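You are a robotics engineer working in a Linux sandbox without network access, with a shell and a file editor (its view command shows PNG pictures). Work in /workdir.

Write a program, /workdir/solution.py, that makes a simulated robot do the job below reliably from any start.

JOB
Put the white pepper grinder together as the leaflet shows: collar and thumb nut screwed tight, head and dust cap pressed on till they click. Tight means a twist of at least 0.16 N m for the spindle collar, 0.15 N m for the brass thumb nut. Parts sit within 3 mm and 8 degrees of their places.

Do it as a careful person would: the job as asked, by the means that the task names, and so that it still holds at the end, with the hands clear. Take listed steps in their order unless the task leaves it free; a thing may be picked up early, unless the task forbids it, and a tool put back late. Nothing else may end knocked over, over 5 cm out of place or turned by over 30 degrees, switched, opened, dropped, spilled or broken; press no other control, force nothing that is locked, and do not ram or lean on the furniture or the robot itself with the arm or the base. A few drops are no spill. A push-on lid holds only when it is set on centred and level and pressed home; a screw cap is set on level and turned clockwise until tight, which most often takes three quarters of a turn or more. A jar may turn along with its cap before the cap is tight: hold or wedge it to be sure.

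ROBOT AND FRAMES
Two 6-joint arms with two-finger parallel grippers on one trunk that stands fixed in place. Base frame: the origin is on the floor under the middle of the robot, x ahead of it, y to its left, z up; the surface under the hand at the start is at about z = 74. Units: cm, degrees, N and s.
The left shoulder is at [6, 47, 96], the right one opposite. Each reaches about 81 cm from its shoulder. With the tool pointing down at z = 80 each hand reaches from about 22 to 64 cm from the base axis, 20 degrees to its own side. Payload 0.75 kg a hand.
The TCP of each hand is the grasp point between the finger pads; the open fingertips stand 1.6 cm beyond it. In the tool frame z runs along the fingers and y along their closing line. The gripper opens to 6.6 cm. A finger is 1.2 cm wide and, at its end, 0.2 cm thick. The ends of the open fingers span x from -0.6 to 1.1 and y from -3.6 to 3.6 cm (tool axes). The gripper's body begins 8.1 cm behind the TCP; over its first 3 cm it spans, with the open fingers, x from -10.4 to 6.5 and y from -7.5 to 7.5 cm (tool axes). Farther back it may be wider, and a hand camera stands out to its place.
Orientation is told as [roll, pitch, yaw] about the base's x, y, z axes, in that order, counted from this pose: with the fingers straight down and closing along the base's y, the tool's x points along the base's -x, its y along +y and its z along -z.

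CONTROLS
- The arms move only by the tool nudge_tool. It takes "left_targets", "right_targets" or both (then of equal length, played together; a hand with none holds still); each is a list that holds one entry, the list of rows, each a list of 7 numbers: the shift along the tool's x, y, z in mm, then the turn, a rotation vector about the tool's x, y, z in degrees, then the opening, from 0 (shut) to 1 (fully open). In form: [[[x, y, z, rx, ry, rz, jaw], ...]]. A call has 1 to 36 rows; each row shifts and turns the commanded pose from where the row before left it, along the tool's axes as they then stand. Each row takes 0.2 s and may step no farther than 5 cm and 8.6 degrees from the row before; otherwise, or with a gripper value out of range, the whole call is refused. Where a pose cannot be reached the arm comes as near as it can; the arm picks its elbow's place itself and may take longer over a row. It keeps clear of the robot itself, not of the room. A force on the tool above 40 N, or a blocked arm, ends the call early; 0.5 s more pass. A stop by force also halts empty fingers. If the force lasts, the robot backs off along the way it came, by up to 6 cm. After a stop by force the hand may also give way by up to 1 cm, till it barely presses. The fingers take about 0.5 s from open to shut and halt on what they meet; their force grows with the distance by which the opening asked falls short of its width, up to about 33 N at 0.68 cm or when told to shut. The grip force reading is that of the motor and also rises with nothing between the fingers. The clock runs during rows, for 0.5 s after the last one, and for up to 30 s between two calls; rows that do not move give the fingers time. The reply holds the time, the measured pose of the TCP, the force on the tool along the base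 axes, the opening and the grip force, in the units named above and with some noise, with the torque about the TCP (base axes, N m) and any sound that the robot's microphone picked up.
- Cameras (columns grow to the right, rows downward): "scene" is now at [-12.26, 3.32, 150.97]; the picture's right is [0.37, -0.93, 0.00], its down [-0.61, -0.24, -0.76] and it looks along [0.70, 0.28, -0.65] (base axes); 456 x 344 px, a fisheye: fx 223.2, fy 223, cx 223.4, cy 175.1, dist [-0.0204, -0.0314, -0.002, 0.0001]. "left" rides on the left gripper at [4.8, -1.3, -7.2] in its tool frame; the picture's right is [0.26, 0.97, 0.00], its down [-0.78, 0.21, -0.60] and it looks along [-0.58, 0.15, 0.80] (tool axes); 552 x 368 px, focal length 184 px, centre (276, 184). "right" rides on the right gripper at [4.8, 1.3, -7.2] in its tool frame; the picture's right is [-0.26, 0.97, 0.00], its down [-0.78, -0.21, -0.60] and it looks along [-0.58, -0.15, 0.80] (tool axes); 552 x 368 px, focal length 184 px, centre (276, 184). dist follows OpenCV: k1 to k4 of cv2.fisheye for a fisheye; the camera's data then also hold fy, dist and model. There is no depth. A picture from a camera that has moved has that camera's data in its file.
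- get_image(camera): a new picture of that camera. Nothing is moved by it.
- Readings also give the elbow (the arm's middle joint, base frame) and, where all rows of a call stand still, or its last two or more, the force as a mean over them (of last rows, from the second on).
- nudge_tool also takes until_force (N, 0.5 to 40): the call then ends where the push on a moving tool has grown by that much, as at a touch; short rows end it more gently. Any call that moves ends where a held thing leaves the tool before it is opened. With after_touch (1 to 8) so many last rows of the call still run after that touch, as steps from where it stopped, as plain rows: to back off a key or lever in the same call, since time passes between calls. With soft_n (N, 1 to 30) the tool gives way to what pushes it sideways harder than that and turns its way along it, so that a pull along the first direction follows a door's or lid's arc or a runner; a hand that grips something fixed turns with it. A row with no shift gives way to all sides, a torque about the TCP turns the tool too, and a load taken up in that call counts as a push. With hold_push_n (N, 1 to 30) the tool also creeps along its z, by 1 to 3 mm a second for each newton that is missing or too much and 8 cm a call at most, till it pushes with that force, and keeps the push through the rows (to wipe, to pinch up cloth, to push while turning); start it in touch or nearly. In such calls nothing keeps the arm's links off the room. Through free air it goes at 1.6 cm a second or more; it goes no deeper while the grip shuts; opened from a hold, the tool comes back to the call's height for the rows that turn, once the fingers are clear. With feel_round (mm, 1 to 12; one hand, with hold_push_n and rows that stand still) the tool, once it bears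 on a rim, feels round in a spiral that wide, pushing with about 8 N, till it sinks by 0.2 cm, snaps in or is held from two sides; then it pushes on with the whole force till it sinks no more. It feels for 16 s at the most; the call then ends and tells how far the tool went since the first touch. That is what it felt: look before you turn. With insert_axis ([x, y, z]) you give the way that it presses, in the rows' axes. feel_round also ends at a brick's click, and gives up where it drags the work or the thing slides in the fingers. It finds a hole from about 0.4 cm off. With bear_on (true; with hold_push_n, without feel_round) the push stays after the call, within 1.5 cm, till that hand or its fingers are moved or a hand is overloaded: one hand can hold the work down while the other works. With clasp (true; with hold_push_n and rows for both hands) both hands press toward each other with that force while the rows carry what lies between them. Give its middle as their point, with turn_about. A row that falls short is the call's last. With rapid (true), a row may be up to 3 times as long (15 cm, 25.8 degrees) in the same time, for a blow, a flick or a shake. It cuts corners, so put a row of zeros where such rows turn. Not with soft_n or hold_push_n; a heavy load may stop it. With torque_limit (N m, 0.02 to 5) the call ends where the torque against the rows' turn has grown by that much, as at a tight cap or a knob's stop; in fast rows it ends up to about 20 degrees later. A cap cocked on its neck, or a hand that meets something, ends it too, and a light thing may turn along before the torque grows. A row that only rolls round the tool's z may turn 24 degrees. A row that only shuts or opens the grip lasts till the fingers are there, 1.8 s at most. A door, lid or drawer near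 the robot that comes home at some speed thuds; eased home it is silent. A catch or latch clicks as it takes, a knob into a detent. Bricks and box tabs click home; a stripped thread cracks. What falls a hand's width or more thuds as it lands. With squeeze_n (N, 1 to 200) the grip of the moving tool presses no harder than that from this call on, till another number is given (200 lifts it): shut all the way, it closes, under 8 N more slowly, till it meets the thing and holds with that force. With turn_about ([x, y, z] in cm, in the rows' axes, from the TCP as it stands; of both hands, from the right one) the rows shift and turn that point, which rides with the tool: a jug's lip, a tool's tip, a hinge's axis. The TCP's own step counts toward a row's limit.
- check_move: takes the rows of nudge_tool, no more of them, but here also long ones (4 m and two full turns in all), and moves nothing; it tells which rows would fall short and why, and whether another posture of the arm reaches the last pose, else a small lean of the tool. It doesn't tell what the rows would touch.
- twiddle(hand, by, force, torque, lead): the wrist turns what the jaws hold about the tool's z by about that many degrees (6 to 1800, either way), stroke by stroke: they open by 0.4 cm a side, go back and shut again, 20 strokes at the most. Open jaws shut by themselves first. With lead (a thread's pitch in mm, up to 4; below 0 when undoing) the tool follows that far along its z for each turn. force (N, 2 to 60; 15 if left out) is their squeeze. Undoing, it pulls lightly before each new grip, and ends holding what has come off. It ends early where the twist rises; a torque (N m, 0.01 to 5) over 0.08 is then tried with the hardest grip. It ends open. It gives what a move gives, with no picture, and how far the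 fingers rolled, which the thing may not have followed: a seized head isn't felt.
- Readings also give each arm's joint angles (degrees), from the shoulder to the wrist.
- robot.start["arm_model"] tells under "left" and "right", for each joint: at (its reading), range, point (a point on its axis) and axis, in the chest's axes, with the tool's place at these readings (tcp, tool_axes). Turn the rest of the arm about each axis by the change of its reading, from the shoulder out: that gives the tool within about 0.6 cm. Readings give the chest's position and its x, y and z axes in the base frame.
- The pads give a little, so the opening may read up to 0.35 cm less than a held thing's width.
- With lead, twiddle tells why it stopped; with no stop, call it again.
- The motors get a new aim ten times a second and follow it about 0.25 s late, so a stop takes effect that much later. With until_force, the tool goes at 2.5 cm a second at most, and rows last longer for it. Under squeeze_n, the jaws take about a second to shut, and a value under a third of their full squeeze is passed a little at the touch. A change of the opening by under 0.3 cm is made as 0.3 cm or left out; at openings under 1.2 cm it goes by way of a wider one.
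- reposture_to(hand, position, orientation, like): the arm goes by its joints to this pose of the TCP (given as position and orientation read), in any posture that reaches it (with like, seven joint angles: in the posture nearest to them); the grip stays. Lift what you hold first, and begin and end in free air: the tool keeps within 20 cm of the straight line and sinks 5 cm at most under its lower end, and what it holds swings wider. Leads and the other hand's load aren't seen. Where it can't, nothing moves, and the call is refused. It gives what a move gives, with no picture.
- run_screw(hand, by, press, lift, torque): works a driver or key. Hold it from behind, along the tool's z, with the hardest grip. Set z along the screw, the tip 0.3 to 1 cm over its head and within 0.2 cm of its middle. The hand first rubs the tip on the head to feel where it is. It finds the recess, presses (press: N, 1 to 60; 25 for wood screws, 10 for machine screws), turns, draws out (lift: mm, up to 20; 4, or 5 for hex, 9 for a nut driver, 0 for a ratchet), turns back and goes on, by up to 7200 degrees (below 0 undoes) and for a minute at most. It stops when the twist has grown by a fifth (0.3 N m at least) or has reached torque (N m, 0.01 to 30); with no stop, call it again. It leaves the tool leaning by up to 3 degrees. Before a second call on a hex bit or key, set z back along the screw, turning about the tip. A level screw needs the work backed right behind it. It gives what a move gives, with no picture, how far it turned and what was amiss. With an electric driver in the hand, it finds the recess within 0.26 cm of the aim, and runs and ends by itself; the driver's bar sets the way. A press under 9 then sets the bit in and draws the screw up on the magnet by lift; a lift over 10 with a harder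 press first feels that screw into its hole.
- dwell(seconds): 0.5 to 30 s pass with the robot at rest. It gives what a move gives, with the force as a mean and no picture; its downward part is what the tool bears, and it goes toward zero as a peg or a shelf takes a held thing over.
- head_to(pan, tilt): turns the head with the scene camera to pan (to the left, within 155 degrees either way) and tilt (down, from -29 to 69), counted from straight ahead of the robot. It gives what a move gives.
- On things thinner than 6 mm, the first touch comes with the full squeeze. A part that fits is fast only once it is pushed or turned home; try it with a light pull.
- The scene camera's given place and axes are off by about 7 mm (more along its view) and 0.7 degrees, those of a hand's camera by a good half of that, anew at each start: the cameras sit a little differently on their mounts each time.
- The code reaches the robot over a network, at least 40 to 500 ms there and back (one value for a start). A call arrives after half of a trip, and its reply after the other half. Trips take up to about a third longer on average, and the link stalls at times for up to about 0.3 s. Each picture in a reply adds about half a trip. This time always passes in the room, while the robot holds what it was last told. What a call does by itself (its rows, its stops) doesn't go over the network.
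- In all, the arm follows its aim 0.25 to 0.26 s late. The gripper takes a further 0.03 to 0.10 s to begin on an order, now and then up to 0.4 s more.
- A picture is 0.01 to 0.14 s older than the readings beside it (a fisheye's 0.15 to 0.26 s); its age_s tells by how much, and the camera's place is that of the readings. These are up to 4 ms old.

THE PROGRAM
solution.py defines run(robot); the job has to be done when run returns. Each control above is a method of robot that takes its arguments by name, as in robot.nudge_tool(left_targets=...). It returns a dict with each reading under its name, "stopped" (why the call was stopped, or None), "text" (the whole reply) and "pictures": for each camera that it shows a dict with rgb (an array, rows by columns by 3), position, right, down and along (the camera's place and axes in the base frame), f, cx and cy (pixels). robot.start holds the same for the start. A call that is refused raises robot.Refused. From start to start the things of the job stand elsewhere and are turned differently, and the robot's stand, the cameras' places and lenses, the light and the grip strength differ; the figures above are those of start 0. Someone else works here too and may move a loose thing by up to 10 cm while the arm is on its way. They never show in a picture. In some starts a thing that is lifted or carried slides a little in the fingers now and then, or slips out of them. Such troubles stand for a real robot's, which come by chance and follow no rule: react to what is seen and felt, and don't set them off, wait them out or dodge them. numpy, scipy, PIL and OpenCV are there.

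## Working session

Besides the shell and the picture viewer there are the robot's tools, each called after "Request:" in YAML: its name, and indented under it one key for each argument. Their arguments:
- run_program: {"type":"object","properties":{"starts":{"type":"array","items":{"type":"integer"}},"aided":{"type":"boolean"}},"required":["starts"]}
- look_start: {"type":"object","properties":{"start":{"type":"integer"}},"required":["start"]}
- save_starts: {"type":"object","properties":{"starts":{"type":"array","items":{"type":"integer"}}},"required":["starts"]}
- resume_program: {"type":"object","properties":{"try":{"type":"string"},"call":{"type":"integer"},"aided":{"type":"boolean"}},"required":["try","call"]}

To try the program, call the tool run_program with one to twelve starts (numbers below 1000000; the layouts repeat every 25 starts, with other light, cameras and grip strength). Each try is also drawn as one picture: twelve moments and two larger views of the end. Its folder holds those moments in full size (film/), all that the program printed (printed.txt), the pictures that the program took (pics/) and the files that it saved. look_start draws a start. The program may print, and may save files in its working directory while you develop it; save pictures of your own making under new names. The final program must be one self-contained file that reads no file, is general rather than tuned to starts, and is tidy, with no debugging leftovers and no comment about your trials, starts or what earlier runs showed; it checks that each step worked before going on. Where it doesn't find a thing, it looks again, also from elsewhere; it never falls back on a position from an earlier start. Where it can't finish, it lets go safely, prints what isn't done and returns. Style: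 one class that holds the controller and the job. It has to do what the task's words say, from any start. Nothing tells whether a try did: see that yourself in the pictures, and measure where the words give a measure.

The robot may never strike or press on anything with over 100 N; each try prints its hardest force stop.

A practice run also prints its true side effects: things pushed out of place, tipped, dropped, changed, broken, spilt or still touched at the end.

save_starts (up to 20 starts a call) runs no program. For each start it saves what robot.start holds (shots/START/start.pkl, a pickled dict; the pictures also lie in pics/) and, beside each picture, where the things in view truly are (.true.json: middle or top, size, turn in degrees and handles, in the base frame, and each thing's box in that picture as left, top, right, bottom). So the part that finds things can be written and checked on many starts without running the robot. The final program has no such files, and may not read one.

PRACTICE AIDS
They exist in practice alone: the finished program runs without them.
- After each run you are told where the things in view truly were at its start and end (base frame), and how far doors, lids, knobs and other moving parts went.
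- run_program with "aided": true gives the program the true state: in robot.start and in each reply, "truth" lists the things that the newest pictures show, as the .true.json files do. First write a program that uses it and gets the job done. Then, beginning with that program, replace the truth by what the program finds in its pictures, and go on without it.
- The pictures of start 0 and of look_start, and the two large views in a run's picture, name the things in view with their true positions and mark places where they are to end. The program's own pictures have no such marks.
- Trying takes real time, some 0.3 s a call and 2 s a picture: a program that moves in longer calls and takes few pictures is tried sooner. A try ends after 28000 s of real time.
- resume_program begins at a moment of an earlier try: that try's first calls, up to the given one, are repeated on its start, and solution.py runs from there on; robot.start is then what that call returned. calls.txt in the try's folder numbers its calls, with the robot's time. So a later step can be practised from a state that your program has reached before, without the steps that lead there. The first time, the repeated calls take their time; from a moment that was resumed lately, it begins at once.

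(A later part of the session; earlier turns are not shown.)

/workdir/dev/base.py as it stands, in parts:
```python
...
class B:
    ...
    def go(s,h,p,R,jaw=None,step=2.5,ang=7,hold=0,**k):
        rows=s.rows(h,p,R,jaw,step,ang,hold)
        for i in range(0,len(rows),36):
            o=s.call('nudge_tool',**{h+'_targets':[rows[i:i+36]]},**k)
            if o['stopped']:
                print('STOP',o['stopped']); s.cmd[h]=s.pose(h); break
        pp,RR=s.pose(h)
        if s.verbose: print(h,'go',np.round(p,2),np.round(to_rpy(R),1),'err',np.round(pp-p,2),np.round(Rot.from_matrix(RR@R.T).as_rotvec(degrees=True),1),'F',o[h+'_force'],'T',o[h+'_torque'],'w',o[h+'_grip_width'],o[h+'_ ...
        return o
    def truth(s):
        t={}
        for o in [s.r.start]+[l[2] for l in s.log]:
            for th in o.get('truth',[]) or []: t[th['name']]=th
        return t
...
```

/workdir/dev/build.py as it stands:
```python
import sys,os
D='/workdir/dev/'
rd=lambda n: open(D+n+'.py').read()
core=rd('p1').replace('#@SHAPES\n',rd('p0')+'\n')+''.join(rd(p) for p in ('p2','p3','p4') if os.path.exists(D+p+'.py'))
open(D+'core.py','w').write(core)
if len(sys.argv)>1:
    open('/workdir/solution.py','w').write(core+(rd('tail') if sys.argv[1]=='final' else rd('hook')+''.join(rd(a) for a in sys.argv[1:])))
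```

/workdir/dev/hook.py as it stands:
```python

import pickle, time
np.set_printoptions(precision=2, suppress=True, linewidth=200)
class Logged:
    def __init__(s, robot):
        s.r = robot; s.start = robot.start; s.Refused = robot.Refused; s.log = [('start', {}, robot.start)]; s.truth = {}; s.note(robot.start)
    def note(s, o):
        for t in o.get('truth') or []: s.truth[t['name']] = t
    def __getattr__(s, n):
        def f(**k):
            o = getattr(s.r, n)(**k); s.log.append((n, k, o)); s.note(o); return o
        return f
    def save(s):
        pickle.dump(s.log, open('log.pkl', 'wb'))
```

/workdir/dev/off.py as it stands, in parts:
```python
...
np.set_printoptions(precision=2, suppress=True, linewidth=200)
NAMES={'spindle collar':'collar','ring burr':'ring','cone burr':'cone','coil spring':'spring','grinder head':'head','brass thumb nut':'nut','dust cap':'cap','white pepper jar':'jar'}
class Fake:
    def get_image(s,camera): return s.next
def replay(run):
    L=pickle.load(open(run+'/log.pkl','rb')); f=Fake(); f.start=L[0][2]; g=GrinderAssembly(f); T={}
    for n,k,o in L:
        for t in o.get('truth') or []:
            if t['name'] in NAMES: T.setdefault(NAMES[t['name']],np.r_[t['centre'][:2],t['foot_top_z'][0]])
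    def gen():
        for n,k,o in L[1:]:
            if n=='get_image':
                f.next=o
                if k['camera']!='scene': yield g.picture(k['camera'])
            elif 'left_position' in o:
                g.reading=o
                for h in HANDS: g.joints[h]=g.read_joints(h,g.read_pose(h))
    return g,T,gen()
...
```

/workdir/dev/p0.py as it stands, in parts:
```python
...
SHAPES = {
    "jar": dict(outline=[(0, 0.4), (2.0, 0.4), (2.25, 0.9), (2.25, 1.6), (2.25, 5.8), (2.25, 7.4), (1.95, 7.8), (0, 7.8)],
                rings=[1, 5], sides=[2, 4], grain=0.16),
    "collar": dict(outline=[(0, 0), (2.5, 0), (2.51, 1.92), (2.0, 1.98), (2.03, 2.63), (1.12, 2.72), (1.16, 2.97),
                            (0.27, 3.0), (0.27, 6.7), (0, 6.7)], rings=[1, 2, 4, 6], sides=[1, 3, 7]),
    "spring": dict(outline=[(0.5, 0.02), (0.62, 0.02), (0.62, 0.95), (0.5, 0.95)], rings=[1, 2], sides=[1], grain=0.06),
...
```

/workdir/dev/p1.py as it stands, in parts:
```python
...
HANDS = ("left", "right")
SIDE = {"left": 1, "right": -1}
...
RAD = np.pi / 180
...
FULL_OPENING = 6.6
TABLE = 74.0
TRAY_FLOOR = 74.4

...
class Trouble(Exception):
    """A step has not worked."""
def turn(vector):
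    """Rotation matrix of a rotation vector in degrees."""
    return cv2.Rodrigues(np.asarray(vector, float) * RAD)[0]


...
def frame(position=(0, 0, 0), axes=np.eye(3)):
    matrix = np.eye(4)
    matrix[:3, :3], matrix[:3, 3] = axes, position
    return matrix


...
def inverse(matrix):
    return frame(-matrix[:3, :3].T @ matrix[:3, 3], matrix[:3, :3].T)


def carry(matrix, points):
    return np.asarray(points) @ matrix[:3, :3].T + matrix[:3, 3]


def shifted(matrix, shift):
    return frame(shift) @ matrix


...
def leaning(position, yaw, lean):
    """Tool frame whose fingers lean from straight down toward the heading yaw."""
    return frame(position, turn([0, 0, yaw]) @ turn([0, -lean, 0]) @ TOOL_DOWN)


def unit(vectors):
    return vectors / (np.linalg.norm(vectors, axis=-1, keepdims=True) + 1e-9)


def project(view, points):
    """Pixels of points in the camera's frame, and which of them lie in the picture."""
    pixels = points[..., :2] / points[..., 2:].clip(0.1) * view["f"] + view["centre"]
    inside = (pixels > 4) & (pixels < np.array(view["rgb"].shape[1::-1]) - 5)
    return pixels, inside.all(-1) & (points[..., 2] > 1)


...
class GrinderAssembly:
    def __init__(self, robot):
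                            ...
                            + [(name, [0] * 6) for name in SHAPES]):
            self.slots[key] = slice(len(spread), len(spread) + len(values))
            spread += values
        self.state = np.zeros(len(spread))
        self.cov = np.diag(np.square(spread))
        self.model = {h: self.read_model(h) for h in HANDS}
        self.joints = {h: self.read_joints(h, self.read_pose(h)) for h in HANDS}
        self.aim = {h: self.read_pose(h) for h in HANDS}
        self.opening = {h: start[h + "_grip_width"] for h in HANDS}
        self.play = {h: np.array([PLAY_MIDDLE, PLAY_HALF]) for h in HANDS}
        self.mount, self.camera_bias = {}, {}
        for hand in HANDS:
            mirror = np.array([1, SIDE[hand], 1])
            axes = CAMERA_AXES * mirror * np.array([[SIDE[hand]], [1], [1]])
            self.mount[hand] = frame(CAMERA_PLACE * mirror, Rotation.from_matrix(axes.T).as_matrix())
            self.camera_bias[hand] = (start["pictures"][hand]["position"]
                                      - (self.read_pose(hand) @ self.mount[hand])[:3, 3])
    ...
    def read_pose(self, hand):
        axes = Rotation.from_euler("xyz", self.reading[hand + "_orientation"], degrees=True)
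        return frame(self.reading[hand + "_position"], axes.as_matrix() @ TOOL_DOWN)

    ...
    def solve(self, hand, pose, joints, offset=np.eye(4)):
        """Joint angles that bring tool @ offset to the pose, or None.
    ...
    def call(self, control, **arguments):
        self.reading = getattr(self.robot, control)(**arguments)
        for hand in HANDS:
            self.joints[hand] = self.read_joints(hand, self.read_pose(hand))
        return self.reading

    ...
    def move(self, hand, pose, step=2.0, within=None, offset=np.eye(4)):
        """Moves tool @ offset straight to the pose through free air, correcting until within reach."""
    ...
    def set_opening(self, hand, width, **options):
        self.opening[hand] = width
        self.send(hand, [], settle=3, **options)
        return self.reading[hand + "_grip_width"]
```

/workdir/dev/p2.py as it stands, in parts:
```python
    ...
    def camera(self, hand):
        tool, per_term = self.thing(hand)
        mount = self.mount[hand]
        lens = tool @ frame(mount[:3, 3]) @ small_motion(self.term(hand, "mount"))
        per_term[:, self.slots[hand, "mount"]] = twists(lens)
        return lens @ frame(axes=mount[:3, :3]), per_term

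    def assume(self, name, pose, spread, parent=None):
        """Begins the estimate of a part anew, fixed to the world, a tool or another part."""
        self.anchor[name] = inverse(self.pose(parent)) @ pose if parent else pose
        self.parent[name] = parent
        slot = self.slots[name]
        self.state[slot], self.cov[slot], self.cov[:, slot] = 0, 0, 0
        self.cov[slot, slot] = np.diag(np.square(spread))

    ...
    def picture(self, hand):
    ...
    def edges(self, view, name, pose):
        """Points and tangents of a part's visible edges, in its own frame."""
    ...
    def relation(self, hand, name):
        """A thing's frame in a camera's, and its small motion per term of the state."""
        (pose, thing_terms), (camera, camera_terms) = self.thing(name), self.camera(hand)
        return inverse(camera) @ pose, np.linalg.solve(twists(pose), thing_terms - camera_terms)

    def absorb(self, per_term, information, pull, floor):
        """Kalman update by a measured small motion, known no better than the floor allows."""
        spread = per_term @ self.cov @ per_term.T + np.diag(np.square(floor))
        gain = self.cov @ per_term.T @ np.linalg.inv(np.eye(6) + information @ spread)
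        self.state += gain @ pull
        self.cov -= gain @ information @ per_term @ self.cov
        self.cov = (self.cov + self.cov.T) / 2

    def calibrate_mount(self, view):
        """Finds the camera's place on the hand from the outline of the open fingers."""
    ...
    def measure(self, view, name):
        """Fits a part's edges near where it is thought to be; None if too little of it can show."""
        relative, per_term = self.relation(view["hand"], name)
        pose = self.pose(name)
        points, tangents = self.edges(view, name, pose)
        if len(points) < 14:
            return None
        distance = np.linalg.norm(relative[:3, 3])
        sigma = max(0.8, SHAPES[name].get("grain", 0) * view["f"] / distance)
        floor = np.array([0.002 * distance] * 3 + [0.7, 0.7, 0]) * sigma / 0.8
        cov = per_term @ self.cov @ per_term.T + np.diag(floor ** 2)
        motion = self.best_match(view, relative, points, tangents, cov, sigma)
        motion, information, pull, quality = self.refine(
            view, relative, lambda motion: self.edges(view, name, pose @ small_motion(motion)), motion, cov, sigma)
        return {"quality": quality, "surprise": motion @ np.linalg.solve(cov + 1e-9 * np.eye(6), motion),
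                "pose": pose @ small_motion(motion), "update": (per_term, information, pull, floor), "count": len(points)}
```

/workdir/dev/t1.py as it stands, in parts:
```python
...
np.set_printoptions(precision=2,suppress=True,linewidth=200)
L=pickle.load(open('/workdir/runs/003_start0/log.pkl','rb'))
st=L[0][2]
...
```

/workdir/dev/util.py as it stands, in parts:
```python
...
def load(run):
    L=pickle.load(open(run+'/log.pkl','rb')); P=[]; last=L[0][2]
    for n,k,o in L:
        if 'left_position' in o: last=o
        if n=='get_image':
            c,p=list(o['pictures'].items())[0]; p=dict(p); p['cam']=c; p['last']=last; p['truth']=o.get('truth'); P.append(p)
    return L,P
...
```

View /tmp/m.png

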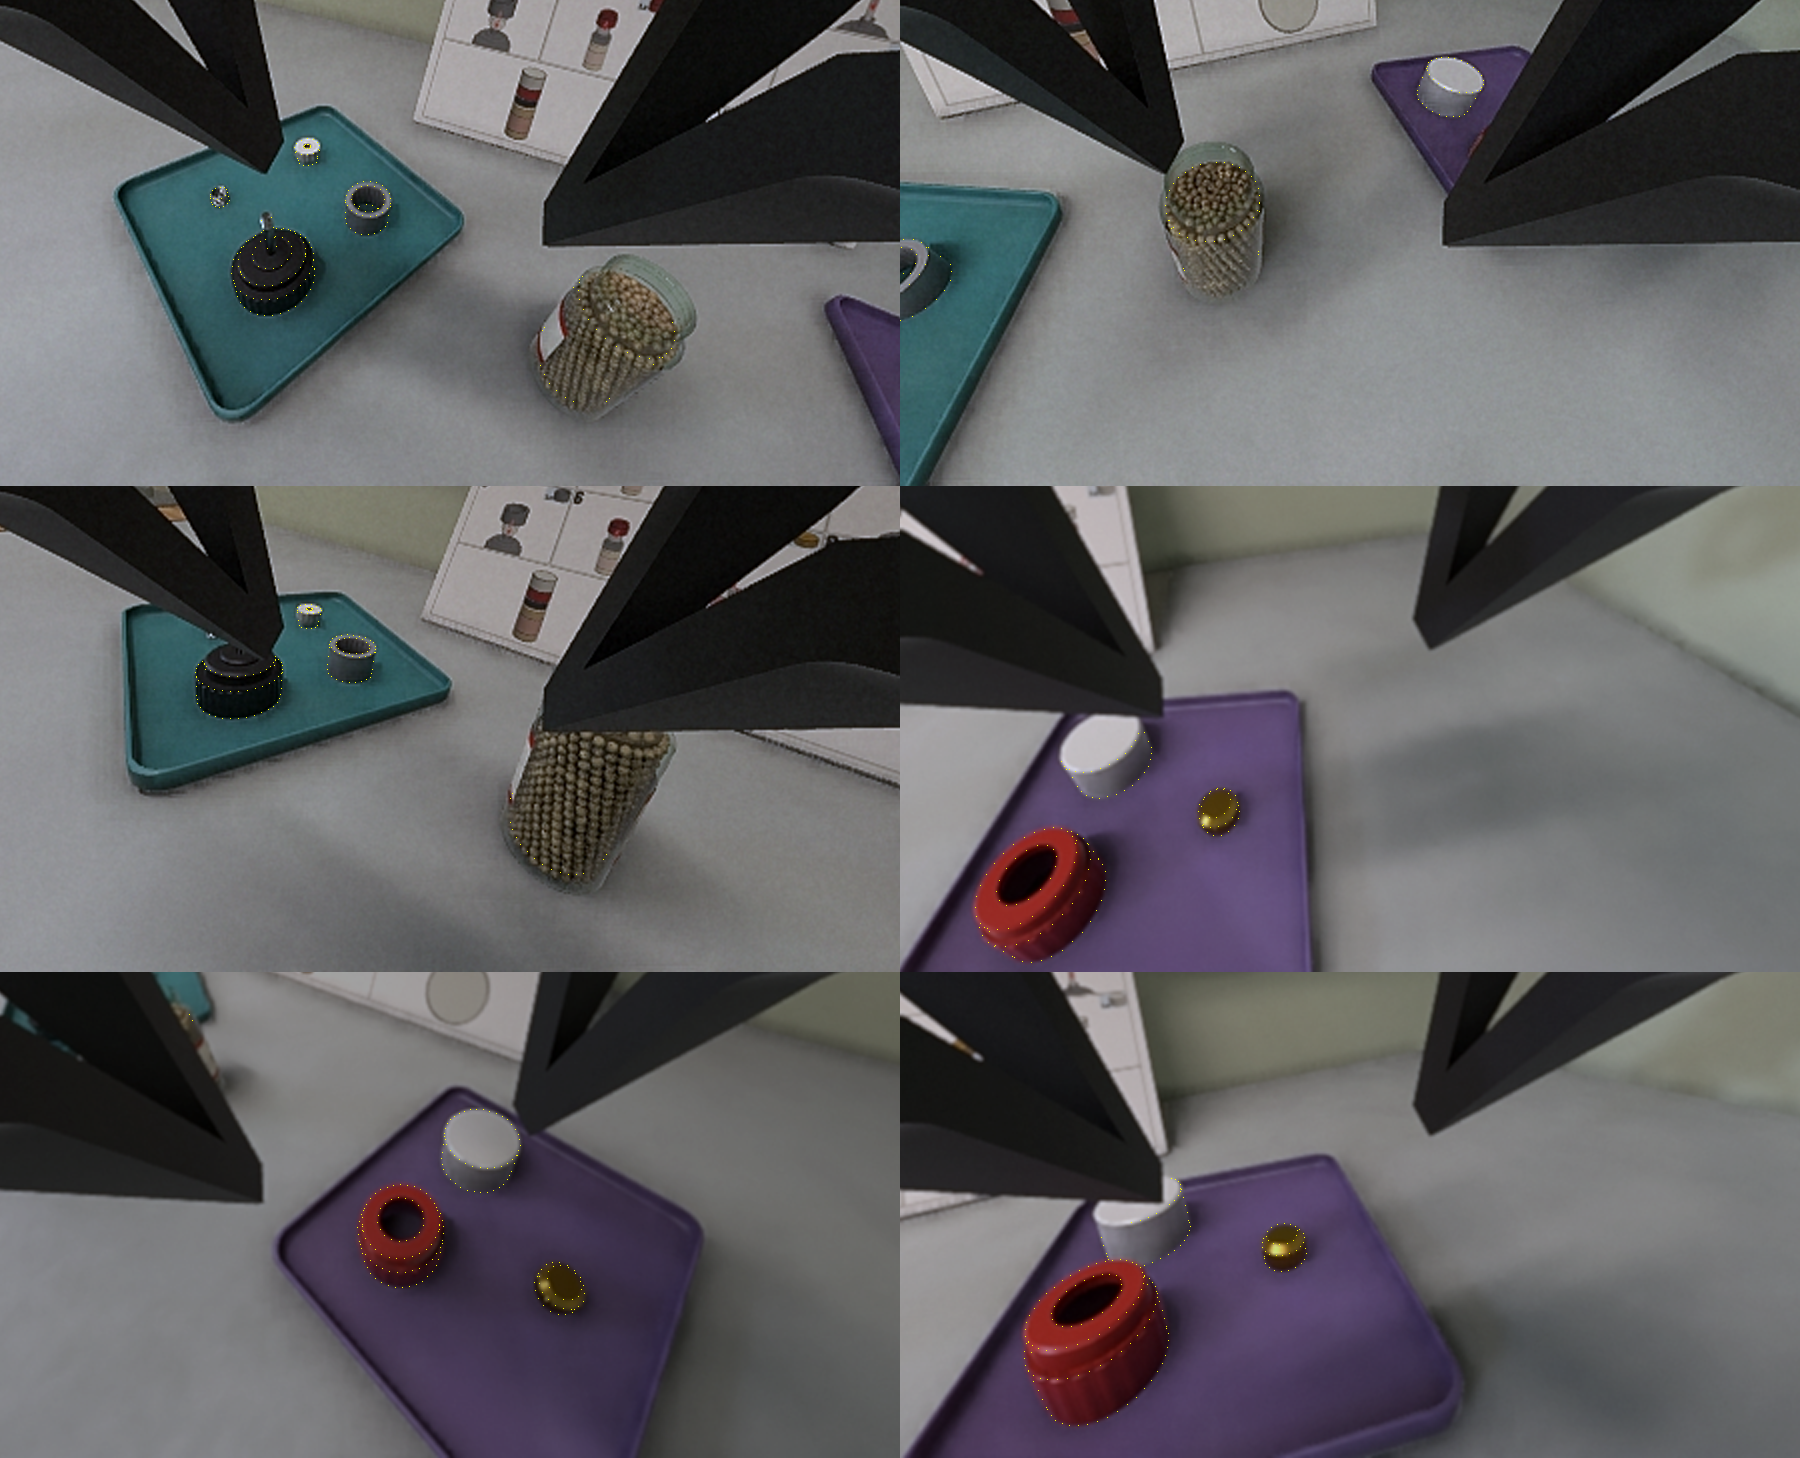

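```bash
cd /workdir && cat >> dev/p0.py <<'E'

# Boxes that enclose the hand, in tool axes; the fingers' y counts from their inner face.
FINGER_BOXES = [((-0.6, 0, 0), (1.1, 0.9, 1.6)), ((-1.4, 0, -2), (1.8, 1.9, 0)), ((-3, 0, -8.1), (3.8, 3.2, -2))]
BODY_BOXES = [((-3.5, -7.5, -13), (3.8, 7.5, -8.1)), ((-10.4, -2.5, -14), (0, 2.5, -8.1)), ((0, -3.2, -11), (6.5, 3.2, -6.2))]

# Width at the grip, height of the fingertips over the part's foot, and how far
# behind the tips the part's axis crosses the pads.
GRIPS = {"jar": (5.0, 4.6, 1.2), "collar": (5.0, 0.4, 0.6), "spring": (1.3, 0.2, 0.4), "cone": (2.2, 0.5, 0.6),
         "ring": (3.5, 0.6, 0.6), "head": (5.0, 0.8, 0.7), "nut": (2.4, 0.25, 0.4), "cap": (5.2, 1.1, 0.7)}
PAD_MIDDLE = 0.35
FINGERTIP = 1.6
WORK_SPOT = np.array([33.0, 0.0, TABLE])
E
cat > dev/p3.py <<'E'

    def look(self, hand):
        """Takes a picture and updates all parts in it; tells for each that should show whether it did."""
        view = self.picture(hand)
        eye = self.camera(hand)[0][:3, 3]
        order = sorted(self.parent, key=lambda name: (name in ("jar", "spring"), np.linalg.norm(self.pose(name)[:3, 3] - eye)))
        found = {}
        for name in order:
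            if np.linalg.norm(self.pose(name)[:3, 3] - eye) > 36:
                continue
            fit = self.measure(view, name)
            if fit:
                found[name] = fit["quality"] > 0.38 and fit["surprise"] < 25
                if found[name]:
                    self.absorb(*fit["update"])
                view.setdefault("fits", {})[name] = fit
        self.view = view
        return found

    # --------------------------------------------------------------- handling

    def grip_frame(self, name, yaw, lean, foot=None, tips=None):
        """Tool frame that holds a part which stands upright with its foot at this point."""
        _, height, behind = GRIPS[name]
        foot = self.pose(name)[:3, 3] if foot is None else foot
        height = (tips or height) + behind * np.cos(lean * RAD) + 0.5 * np.sin(lean * RAD)
        return leaning(foot + [0, 0, height], yaw, lean) @ frame([-PAD_MIDDLE, 0, behind - FINGERTIP])

    def surface(self, name):
        angles = np.linspace(0, 2 * np.pi, 12, endpoint=False)
        return carry(self.pose(name), [(r * np.cos(a), r * np.sin(a), z) for r, z in SHAPES[name]["outline"] for a in angles])

    def clearance(self, tool, opening, names, fingers=True):
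        """Least distance from the hand to the given parts, and from its body to the trays' rims."""
        boxes = np.array(BODY_BOXES, float)
        lowest = tool[2, 3] + np.minimum(boxes[:, 0] * tool[2, :3], boxes[:, 1] * tool[2, :3]).sum(1).min()
        if fingers:
            finger = np.array(FINGER_BOXES) + [0, opening / 2, 0]
            boxes = np.vstack([boxes, finger, finger * [1, -1, 1]])
        if not names:
            return lowest - TRAY_RIM
        points = carry(inverse(tool), np.vstack([self.surface(name) for name in names]))[:, None]
        outside = np.abs(points - boxes.mean(1)) - np.abs(boxes[:, 1] - boxes[:, 0]) / 2
        distance = np.linalg.norm(outside.clip(0), axis=2) + outside.max(2).clip(None, 0)
        return min(distance.min(), lowest - TRAY_RIM)

    def posture(self, hand, tool):
        """Joint angles for a tool frame, if the arm takes it without stretching out."""
        heading = self.heading(hand, tool[:3, 3])
        joints = self.solve(hand, tool, np.array([-heading, 25, 85, 0, 45, 0]))
        return joints if joints is not None and joints[2] > 36 else None

    def choose_grip(self, hand, name, leans, opening):
        """Heading and lean at which the hand reaches a part with most room."""
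        foot = self.pose(name)[:3, 3]
        others = [other for other in self.parent if other != name and self.parent[other] is None]
        options = []
        for rank, lean in enumerate(leans):
            for swing in (0, 15, -15, 30, -30, 45, -45, 60, -60):
                yaw = self.heading(hand, foot) + swing
                tool = self.grip_frame(name, yaw, lean)
                room = min(self.clearance(shifted(tool, [0, 0, rise]), opening, others) for rise in (0, 2, 4))
                room = min(room, self.clearance(tool, opening, [name], fingers=False) + 0.5)
                options.append((abs(swing) / 60 + 0.3 * rank - 2 * min(room, 1.2), room, yaw, lean, tool))
        for _, room, yaw, lean, tool in sorted(options, key=lambda option: option[0]):
            if room > 0 and all(self.posture(hand, shifted(tool, [0, 0, rise])) is not None for rise in (0, 6)):
                return yaw, lean
        raise Trouble(f"the {hand} hand has no way to take the {name}")

    def hold(self, hand, name):
        """Ties a part that has just been gripped to the tool, centred between the fingers."""
        tool, part = self.tool(hand), self.pose(name)
        axis = unit(part[:3, 2] - tool[:3, 1] * (part[:3, 2] @ tool[:3, 1]))
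        height = (tool[:3, 3] - part[:3, 3]) @ part[:3, 2]
        gripped = carry(part, [0, 0, height])
        gripped -= tool[:3, 1] * ((gripped - tool[:3, 3]) @ tool[:3, 1])
        axes = np.c_[np.cross(tool[:3, 1], axis), tool[:3, 1], axis]
        self.assume(name, frame(gripped - height * axis, axes), [0.15, 0.05, 0.15, 1.0, 3.0, 0], hand)

    def pick(self, hand, name, leans, squeeze=200):
        width = GRIPS[name][0]
        opening = min(FULL_OPENING, width + 2.0)
        yaw, lean = self.choose_grip(hand, name, leans, opening)
        self.opening[hand] = opening
        for rise, step in ((7, 2.0), (2.5, 1.0), (0, 0.4)):
            tool = self.grip_frame(name, yaw, lean)
            away = -tool[:3, 2] if name == "jar" else np.array([0, 0, 1])
            self.move(hand, shifted(tool, rise * away), step, within=0.15 if rise == 0 else 0.4)
            self.look(hand)
        measured = self.set_opening(hand, 0, squeeze_n=squeeze)
        self.hold(hand, name)
        return measured

    def upright(self, hand, name, foot, yaw=None):
        """Pose and offset with which move() sets a held part upright at this foot point."""
        offset = inverse(self.tool(hand)) @ self.pose(name)
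        if yaw is None:
            across = self.tool(hand)[:3, 1]
            yaw = np.arctan2(-across[0], across[1]) / RAD
        across = offset[:3, :3].T @ [0, 1, 0]
        offset = offset @ frame(axes=turn([0, 0, np.arctan2(-across[0], across[1]) / RAD]))
        return frame(foot, turn([0, 0, yaw])), offset

    def bring(self, hand, name, foot, yaw=None, step=1.5, within=None):
        pose, offset = self.upright(hand, name, foot, yaw)
        self.move(hand, pose, step, within, offset)

    def sync(self, hand):
        """Makes the commanded pose the one that is read."""
        self.aim[hand] = self.read_pose(hand)
        self.call("reposture_to", hand=hand, position=self.reading[hand + "_position"],
                  orientation=self.reading[hand + "_orientation"], like=self.reading[hand + "_joint angles"])
E
sed -i 's/^TRAY_FLOOR = 74.4/TRAY_FLOOR = 74.4\nTRAY_RIM = 75.4/' dev/p1.py
cat >> dev/hook.py <<'E'
NAMES={'spindle collar':'collar','ring burr':'ring','cone burr':'cone','coil spring':'spring','grinder head':'head','brass thumb nut':'nut','dust cap':'cap','white pepper jar':'jar'}
class Dev(GrinderAssembly):
    pics=0; base=0
    def true(s,n):
        for k,t in s.robot.truth.items():
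            if NAMES.get(k)==n: return np.r_[t['centre'][:2],t['foot_top_z'][0]],t['tilt'],t['yaw'],t['foot_top_z'][1]
    def look(s,hand):
        f=super().look(hand); v=s.view; s.shot(v); return f
    def shot(s,v):
        sc=2; im=cv2.resize(np.clip(v['rgb'],0,255).astype('u1')[...,::-1],None,fx=sc,fy=sc,interpolation=cv2.INTER_CUBIC)
        for n in s.parent:
            if np.linalg.norm(s.relation(v['hand'],n)[0][:3,3])>36: continue
            X,_=s.edges(v,n,s.pose(n))
            if len(X):
                for u in (project(v,carry(s.relation(v['hand'],n)[0],X))[0]+.5)*sc: im[int(u[1]),int(u[0])]=(0,255,255)
        im=im[::-1,::-1].copy()
        txt='%d %s c%d '%(s.pics,v['hand'],s.ncall())+' '.join('%s %.2f/%.0f'%(n,f['quality'],f['surprise']) for n,f in v.get('fits',{}).items())
        cv2.putText(im,txt,(160,190),0,.55,(0,255,0),1); cv2.imwrite('v%03d.jpg'%s.pics,im,[cv2.IMWRITE_JPEG_QUALITY,93]); s.pics+=1
    def ncall(s): return s.base+len(s.robot.log)-1
    def check(s,tag):
        d={k:v for k,v in s.__dict__.items() if k not in('robot','view')}; d['base']=s.ncall()
        pickle.dump((d,s.robot.truth),open('ck_%s.pkl'%tag,'wb')); print('CK',tag,s.ncall())
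    @staticmethod
    def restore(r,path):
        g=Dev.__new__(Dev); d,t=pickle.load(open('/workdir/runs/'+path,'rb')); g.__dict__.update(d); g.robot=r; r.truth={**t,**r.truth}; return g
    def report(s,tag,*names):
        o=s.reading; out=[tag,'c%d v%d'%(s.ncall(),s.pics-1)]
        for n in names:
            P=s.pose(n); t=s.true(n); out.append('%s est %s tilt %s true %s %s yaw %s'%(n,P[:3,3],np.round(P[:2,2]/RAD,1),t[0],t[1],t[2]) if t else n+' ?')
        print(*out)
    def state_line(s,h):
        o=s.reading; print('  ',h[0],'tcp',s.tool(h)[:3,3],'F',o[h+'_force'],'T',o[h+'_torque'],'w',o[h+'_grip_width'],o[h+'_grip_force'],'stop',o['stopped'],s.extra())
    def extra(s):
        return [l for l in s.reading['text'].split('\n') if not l.startswith(('left_','right_','time:','chest','head pan','left joints','right joints'))]
    def survey(s):
        for h in HANDS: s.sync(h)
        for h in HANDS: s.move(h,leaning([47,24*SIDE[h],94],0,20))
        s.robot.get_image(camera='scene')
        for h in HANDS:
            s.calibrate_mount(s.picture(h))
        for h in HANDS:
            for p,yaw,lean in (([47,24,94],0,20),([48,14,90],-30,10),([52,32,89],-15,30)):
                s.move(h,leaning([p[0],p[1]*SIDE[h],p[2]],yaw*SIDE[h],lean)); s.picture(h)
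                for n in SHAPES:
                    if n not in s.parent and s.true(n): s.assume(n,frame(s.true(n)[0]),[.04,.04,.02,.1,.1,0])
                s.look(h)
            s.move(h,leaning([42,28*SIDE[h],93],0,15))
E
cat > dev/x3.py <<'E'
def run(robot):
    r = Logged(robot); g = Dev(r)
    try:
        g.survey(); g.check('survey')
        h='left' if g.pose('jar')[1,3]>0 else 'right'
        print(h,g.choose_grip(h,'jar',(45,50,40,55),6.6),g.pick(h,'jar',(45,50,40,55))); g.state_line(h)
        foot=g.pose('jar')[:3,3]; g.bring(h,'jar',foot+[0,0,2.2],step=.5,within=.4); g.look(h); g.report('lift','jar')
        g.bring(h,'jar',np.r_[42,foot[1],76.2],g.heading(h,[42,foot[1]])); g.look(h); g.report('via','jar')
        g.bring(h,'jar',WORK_SPOT+[0,0,1.2],g.heading(h,WORK_SPOT),within=.2); g.look(h); g.report('over','jar'); print(g.joints[h])
        g.bring(h,'jar',WORK_SPOT+[0,0,-.4],step=.25); g.look(h); g.report('down','jar'); g.state_line(h)
        P=g.pose('jar'); g.set_opening(h,6.6); g.assume('jar',frame(np.r_[P[:2,3],TABLE]),[.2,.2,.02,.1,.1,0]); g.look(h); g.report('open','jar')
        g.move(h,g.tool(h)@frame([0,0,-8]),1.); g.look(h); g.report('back','jar')
        g.move(h,leaning([40,22*SIDE[h],92],0,15)); g.check('jar')
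        h='left'; print(g.choose_grip(h,'collar',(0,),6.6),g.pick(h,'collar',(0,))); g.state_line(h)
        foot=g.pose('collar')[:3,3]; g.bring(h,'collar',foot+[0,0,3],step=.6); g.look(h); g.report('lift','collar')
        g.bring(h,'collar',np.r_[42,12,85.5]); g.look(h); g.report('via','collar','jar')
        g.bring(h,'collar',g.pose('jar')[:3,3]+[0,0,11],g.heading(h,WORK_SPOT),within=.15); g.look(h); g.report('over','collar','jar'); g.check('collar')
    finally: r.save()
E
python dev/build.py x3 && python -c "import solution"
```

```text
(no output)
```

Request:
run_program:
  starts: [1]
  aided: true

```text
start 1: the program ran to its end; ended at 97 s after 69 calls; force stops 0; side effects: grinder collar is still touched; picture: runs/011_start1/film.png
truly, at the start (base frame, cm): white pepper jar middle [52.8, 5.3, 78.8], turned -92.0 degrees; coil spring middle [52.2, 25.5, 74.9], turned 89.0 degrees; cone burr middle [60.2, 25.3, 75.2], turned 89.0 degrees; ring burr middle [60.0, 16.8, 75.5], turned 89.0 degrees; spindle collar middle [52.0, 17.0, 77.7], turned 89.0 degrees; grinder head middle [51.5, -21.2, 76.2], turned 89.0 degrees; brass thumb nut middle [55.4, -29.8, 75.1], turned 89.0 degrees; dust cap middle [60.0, -21.4, 75.9], turned 89.0 degrees; purple tray middle [55.5, -25.3, 74.7], turned -91.0 degrees
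truly, at the end (base frame, cm): white pepper jar middle [32.9, 0.4, 78.8], turned -111.0 degrees; ring burr middle [60.0, 16.8, 75.5], turned 89.0 degrees; spindle collar middle [33.1, -0.3, 88.4], turned 61.0 degrees; grinder head middle [51.5, -21.2, 76.2], turned 89.0 degrees; brass thumb nut middle [55.4, -29.8, 75.1], turned 89.0 degrees; dust cap middle [60.0, -21.4, 75.9], turned 89.0 degrees; purple tray middle [55.5, -25.3, 74.7], turned -91.0 degrees; teal tray middle [56.1, 20.9, 74.7], turned -91.0 degrees
CK survey 27
left (np.float64(-41.66445297528407), 45) 4.82
   l tcp [52.96  5.36 80.52] F [-1.3, 3.8, -1.1] T [-0.23, -0.14, 0.02] w 4.82 33.2 stop None []
lift c41 v9 jar est [53.29  5.03 76.56] tilt [ 4. -3.] true [53.   5.3 76.1] 0 yaw -92.0
via c43 v10 jar est [42.11  5.27 76.55] tilt [ 0.3 -0.2] true [41.6  5.9 75.7] 6 yaw -101.0
over c45 v11 jar est [33.1   0.09 75.26] tilt [ 0.8 -0.3] true [32.7  0.9 74.4] 6 yaw -112.0
[ 59.29  30.81 114.38   0.33 -16.51   2.53]
down c47 v12 jar est [33.38 -0.4  74.67] tilt [-0.7  1.1] true [32.8  0.6 73.9] 3 yaw -111.0
   l tcp [32.79  0.5  80.72] F [-1.3, 5.1, 10.3] T [0.3, 0.07, -0.06] w 4.81 32.4 stop None []
open c49 v13 jar est [33.39 -0.52 74.  ] tilt [-0. -0.] true [32.9  0.4 74. ] 0 yaw -111.0
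back c51 v14 jar est [33.39 -0.52 74.  ] tilt [-0. -0.] true [32.9  0.4 74. ] 0 yaw -111.0
CK jar 52
(np.float64(-33.11234243933087), 0) 4.86
   l tcp [52.21 16.59 76.45] F [-5.4, 3.3, 5.4] T [0.17, 0.1, -0.03] w 4.86 33.2 stop None []
lift c64 v18 collar est [51.88 16.83 77.24] tilt [-0.1  0.1] true [51.9 16.8 77.2] 0 yaw 88.0
via c66 v19 collar est [42.1  11.98 85.74] tilt [-0.   0.1] true [42.  12.1 85.7] 0 yaw 89.0 jar est [33.17 -0.43 74.01] tilt [-0.  0.] true [32.9  0.4 74. ] 0 yaw -111.0
over c69 v20 collar est [33.16 -0.33 85.06] tilt [ 0.2 -0.5] true [33.1 -0.3 85. ] 1 yaw 61.0 jar est [33.14 -0.39 74.01] tilt [-0.  0.] true [32.9  0.4 74. ] 0 yaw -111.0
CK collar 69
```

```bash
cd /workdir && cat > dev/vm.py <<'E'
import cv2,sys,numpy as np
# vm.py run cols scale idx...
run,cols,sc=sys.argv[1],int(sys.argv[2]),float(sys.argv[3]); ims=[]
for i in sys.argv[4:]:
    im=cv2.imread('/workdir/runs/%s/v%03d.jpg'%(run,int(i)))[170:,150:1000]; ims.append(cv2.resize(im,None,fx=sc,fy=sc,interpolation=cv2.INTER_AREA) if sc!=1 else im)
while len(ims)%cols: ims.append(ims[0]*0)
cv2.imwrite('/tmp/m.png',np.vstack([np.hstack(ims[i:i+cols]) for i in range(0,len(ims),cols)]))
E
python dev/vm.py 011_start1 3 .7 6 7 8 9 11 14 17 19 20; tail -5 runs/011_start1/calls.txt | cut -c1-200
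```

```text
65 91.6 s nudge_tool
66 91.6 s get_image
67 95.6 s nudge_tool
68 96.7 s nudge_tool
69 96.8 s get_image
```

View /tmp/m.png

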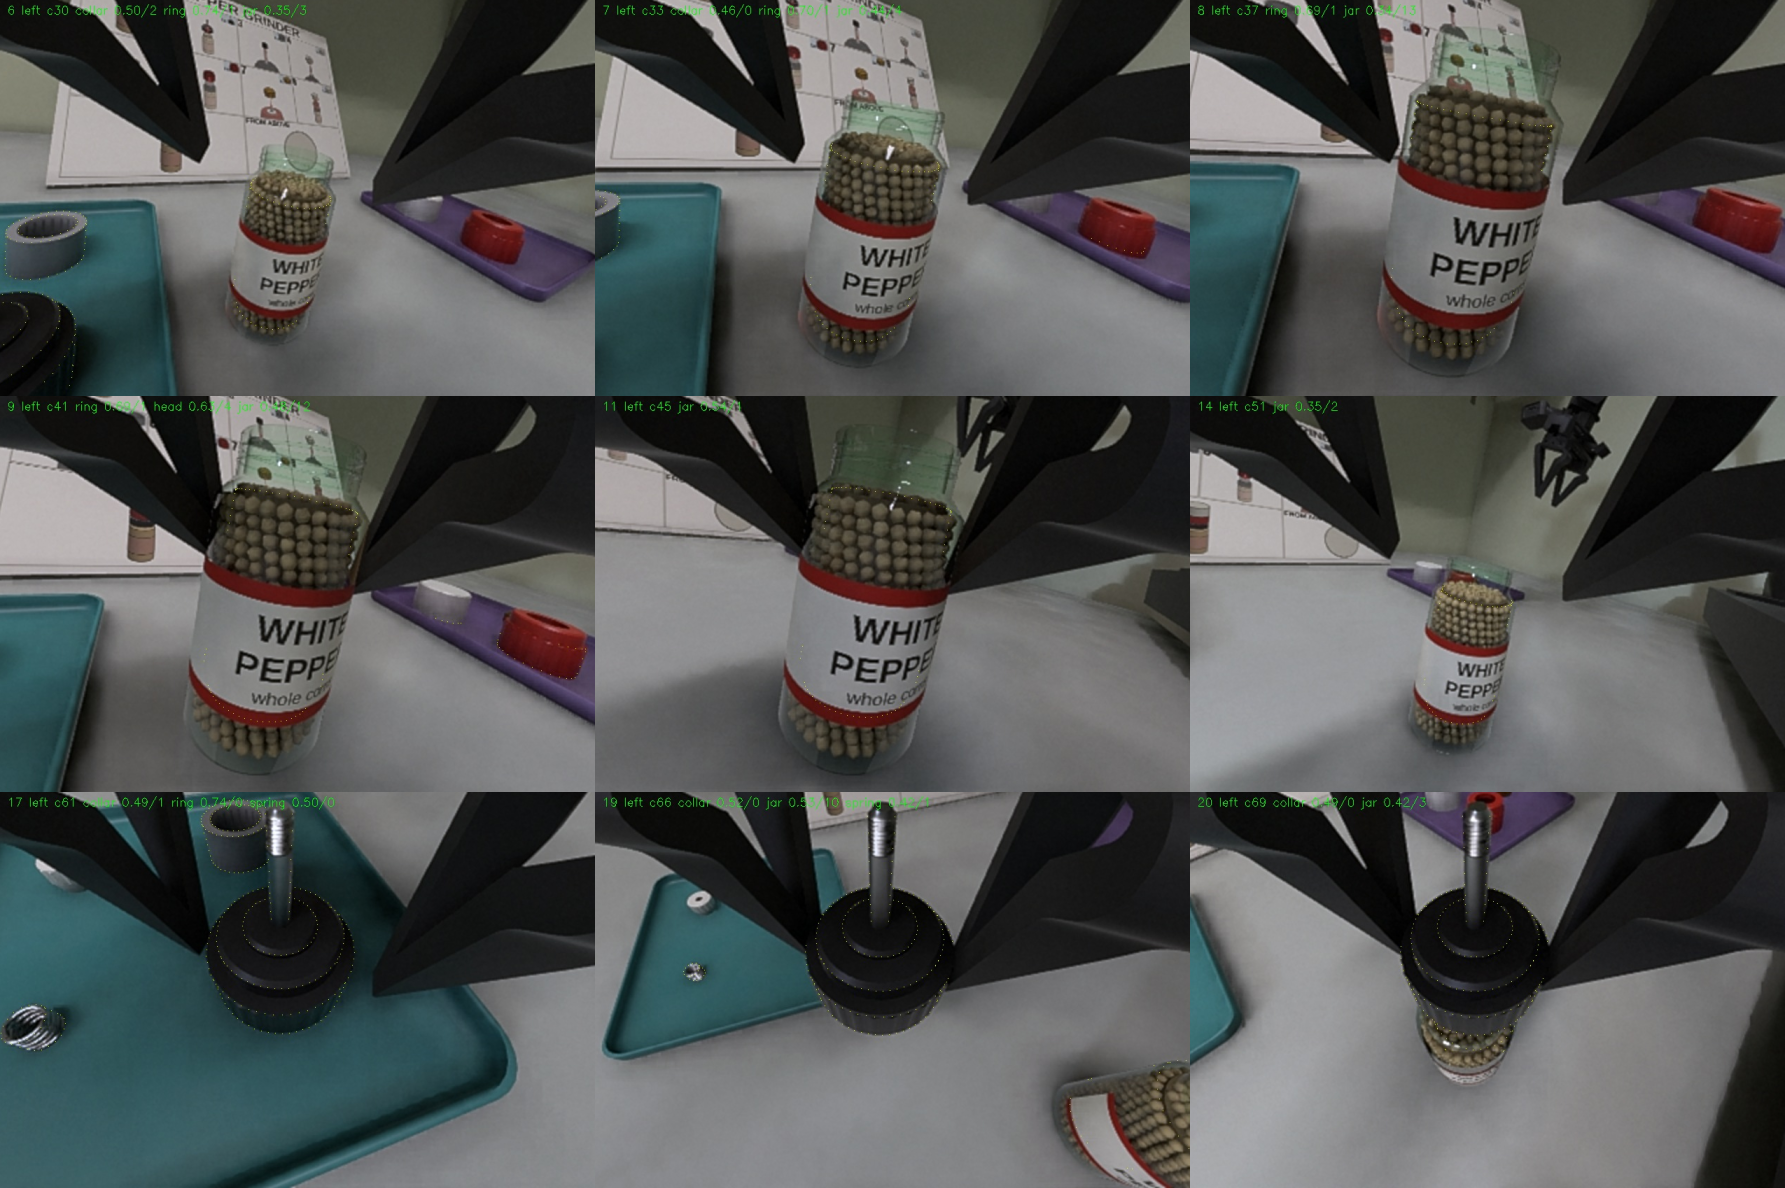

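```bash
cd /workdir && cat > /tmp/t.py <<'E'
exec(open('/workdir/dev/off.py').read())
ims=[]
for run,idx in (('runs/011_start1',(14,16,19,26,28)),('runs/009_start27',(0,1,3)),('runs/009_start29',(1,5,6)),('runs/009_start35',(6,))):
    g,T,views=replay(run)
    for i,v in enumerate(views):
        if i in idx:
            a=cv2.GaussianBlur(v['rgb'],(0,0),1.2); y=(np.minimum(a[...,0],a[...,1])-a[...,2])/(a.max(2)+15)
            im=np.clip(v['rgb'],0,255).astype('u1')[...,::-1]; y=np.clip(y*700+50,0,255).astype('u1')
            ims.append(np.hstack([im[::-1,::-1][60:,80:],cv2.cvtColor(y,8)[::-1,::-1][60:,80:]]))
save(ims,2)
E
python /tmp/t.py
```

```text
(no output)
```

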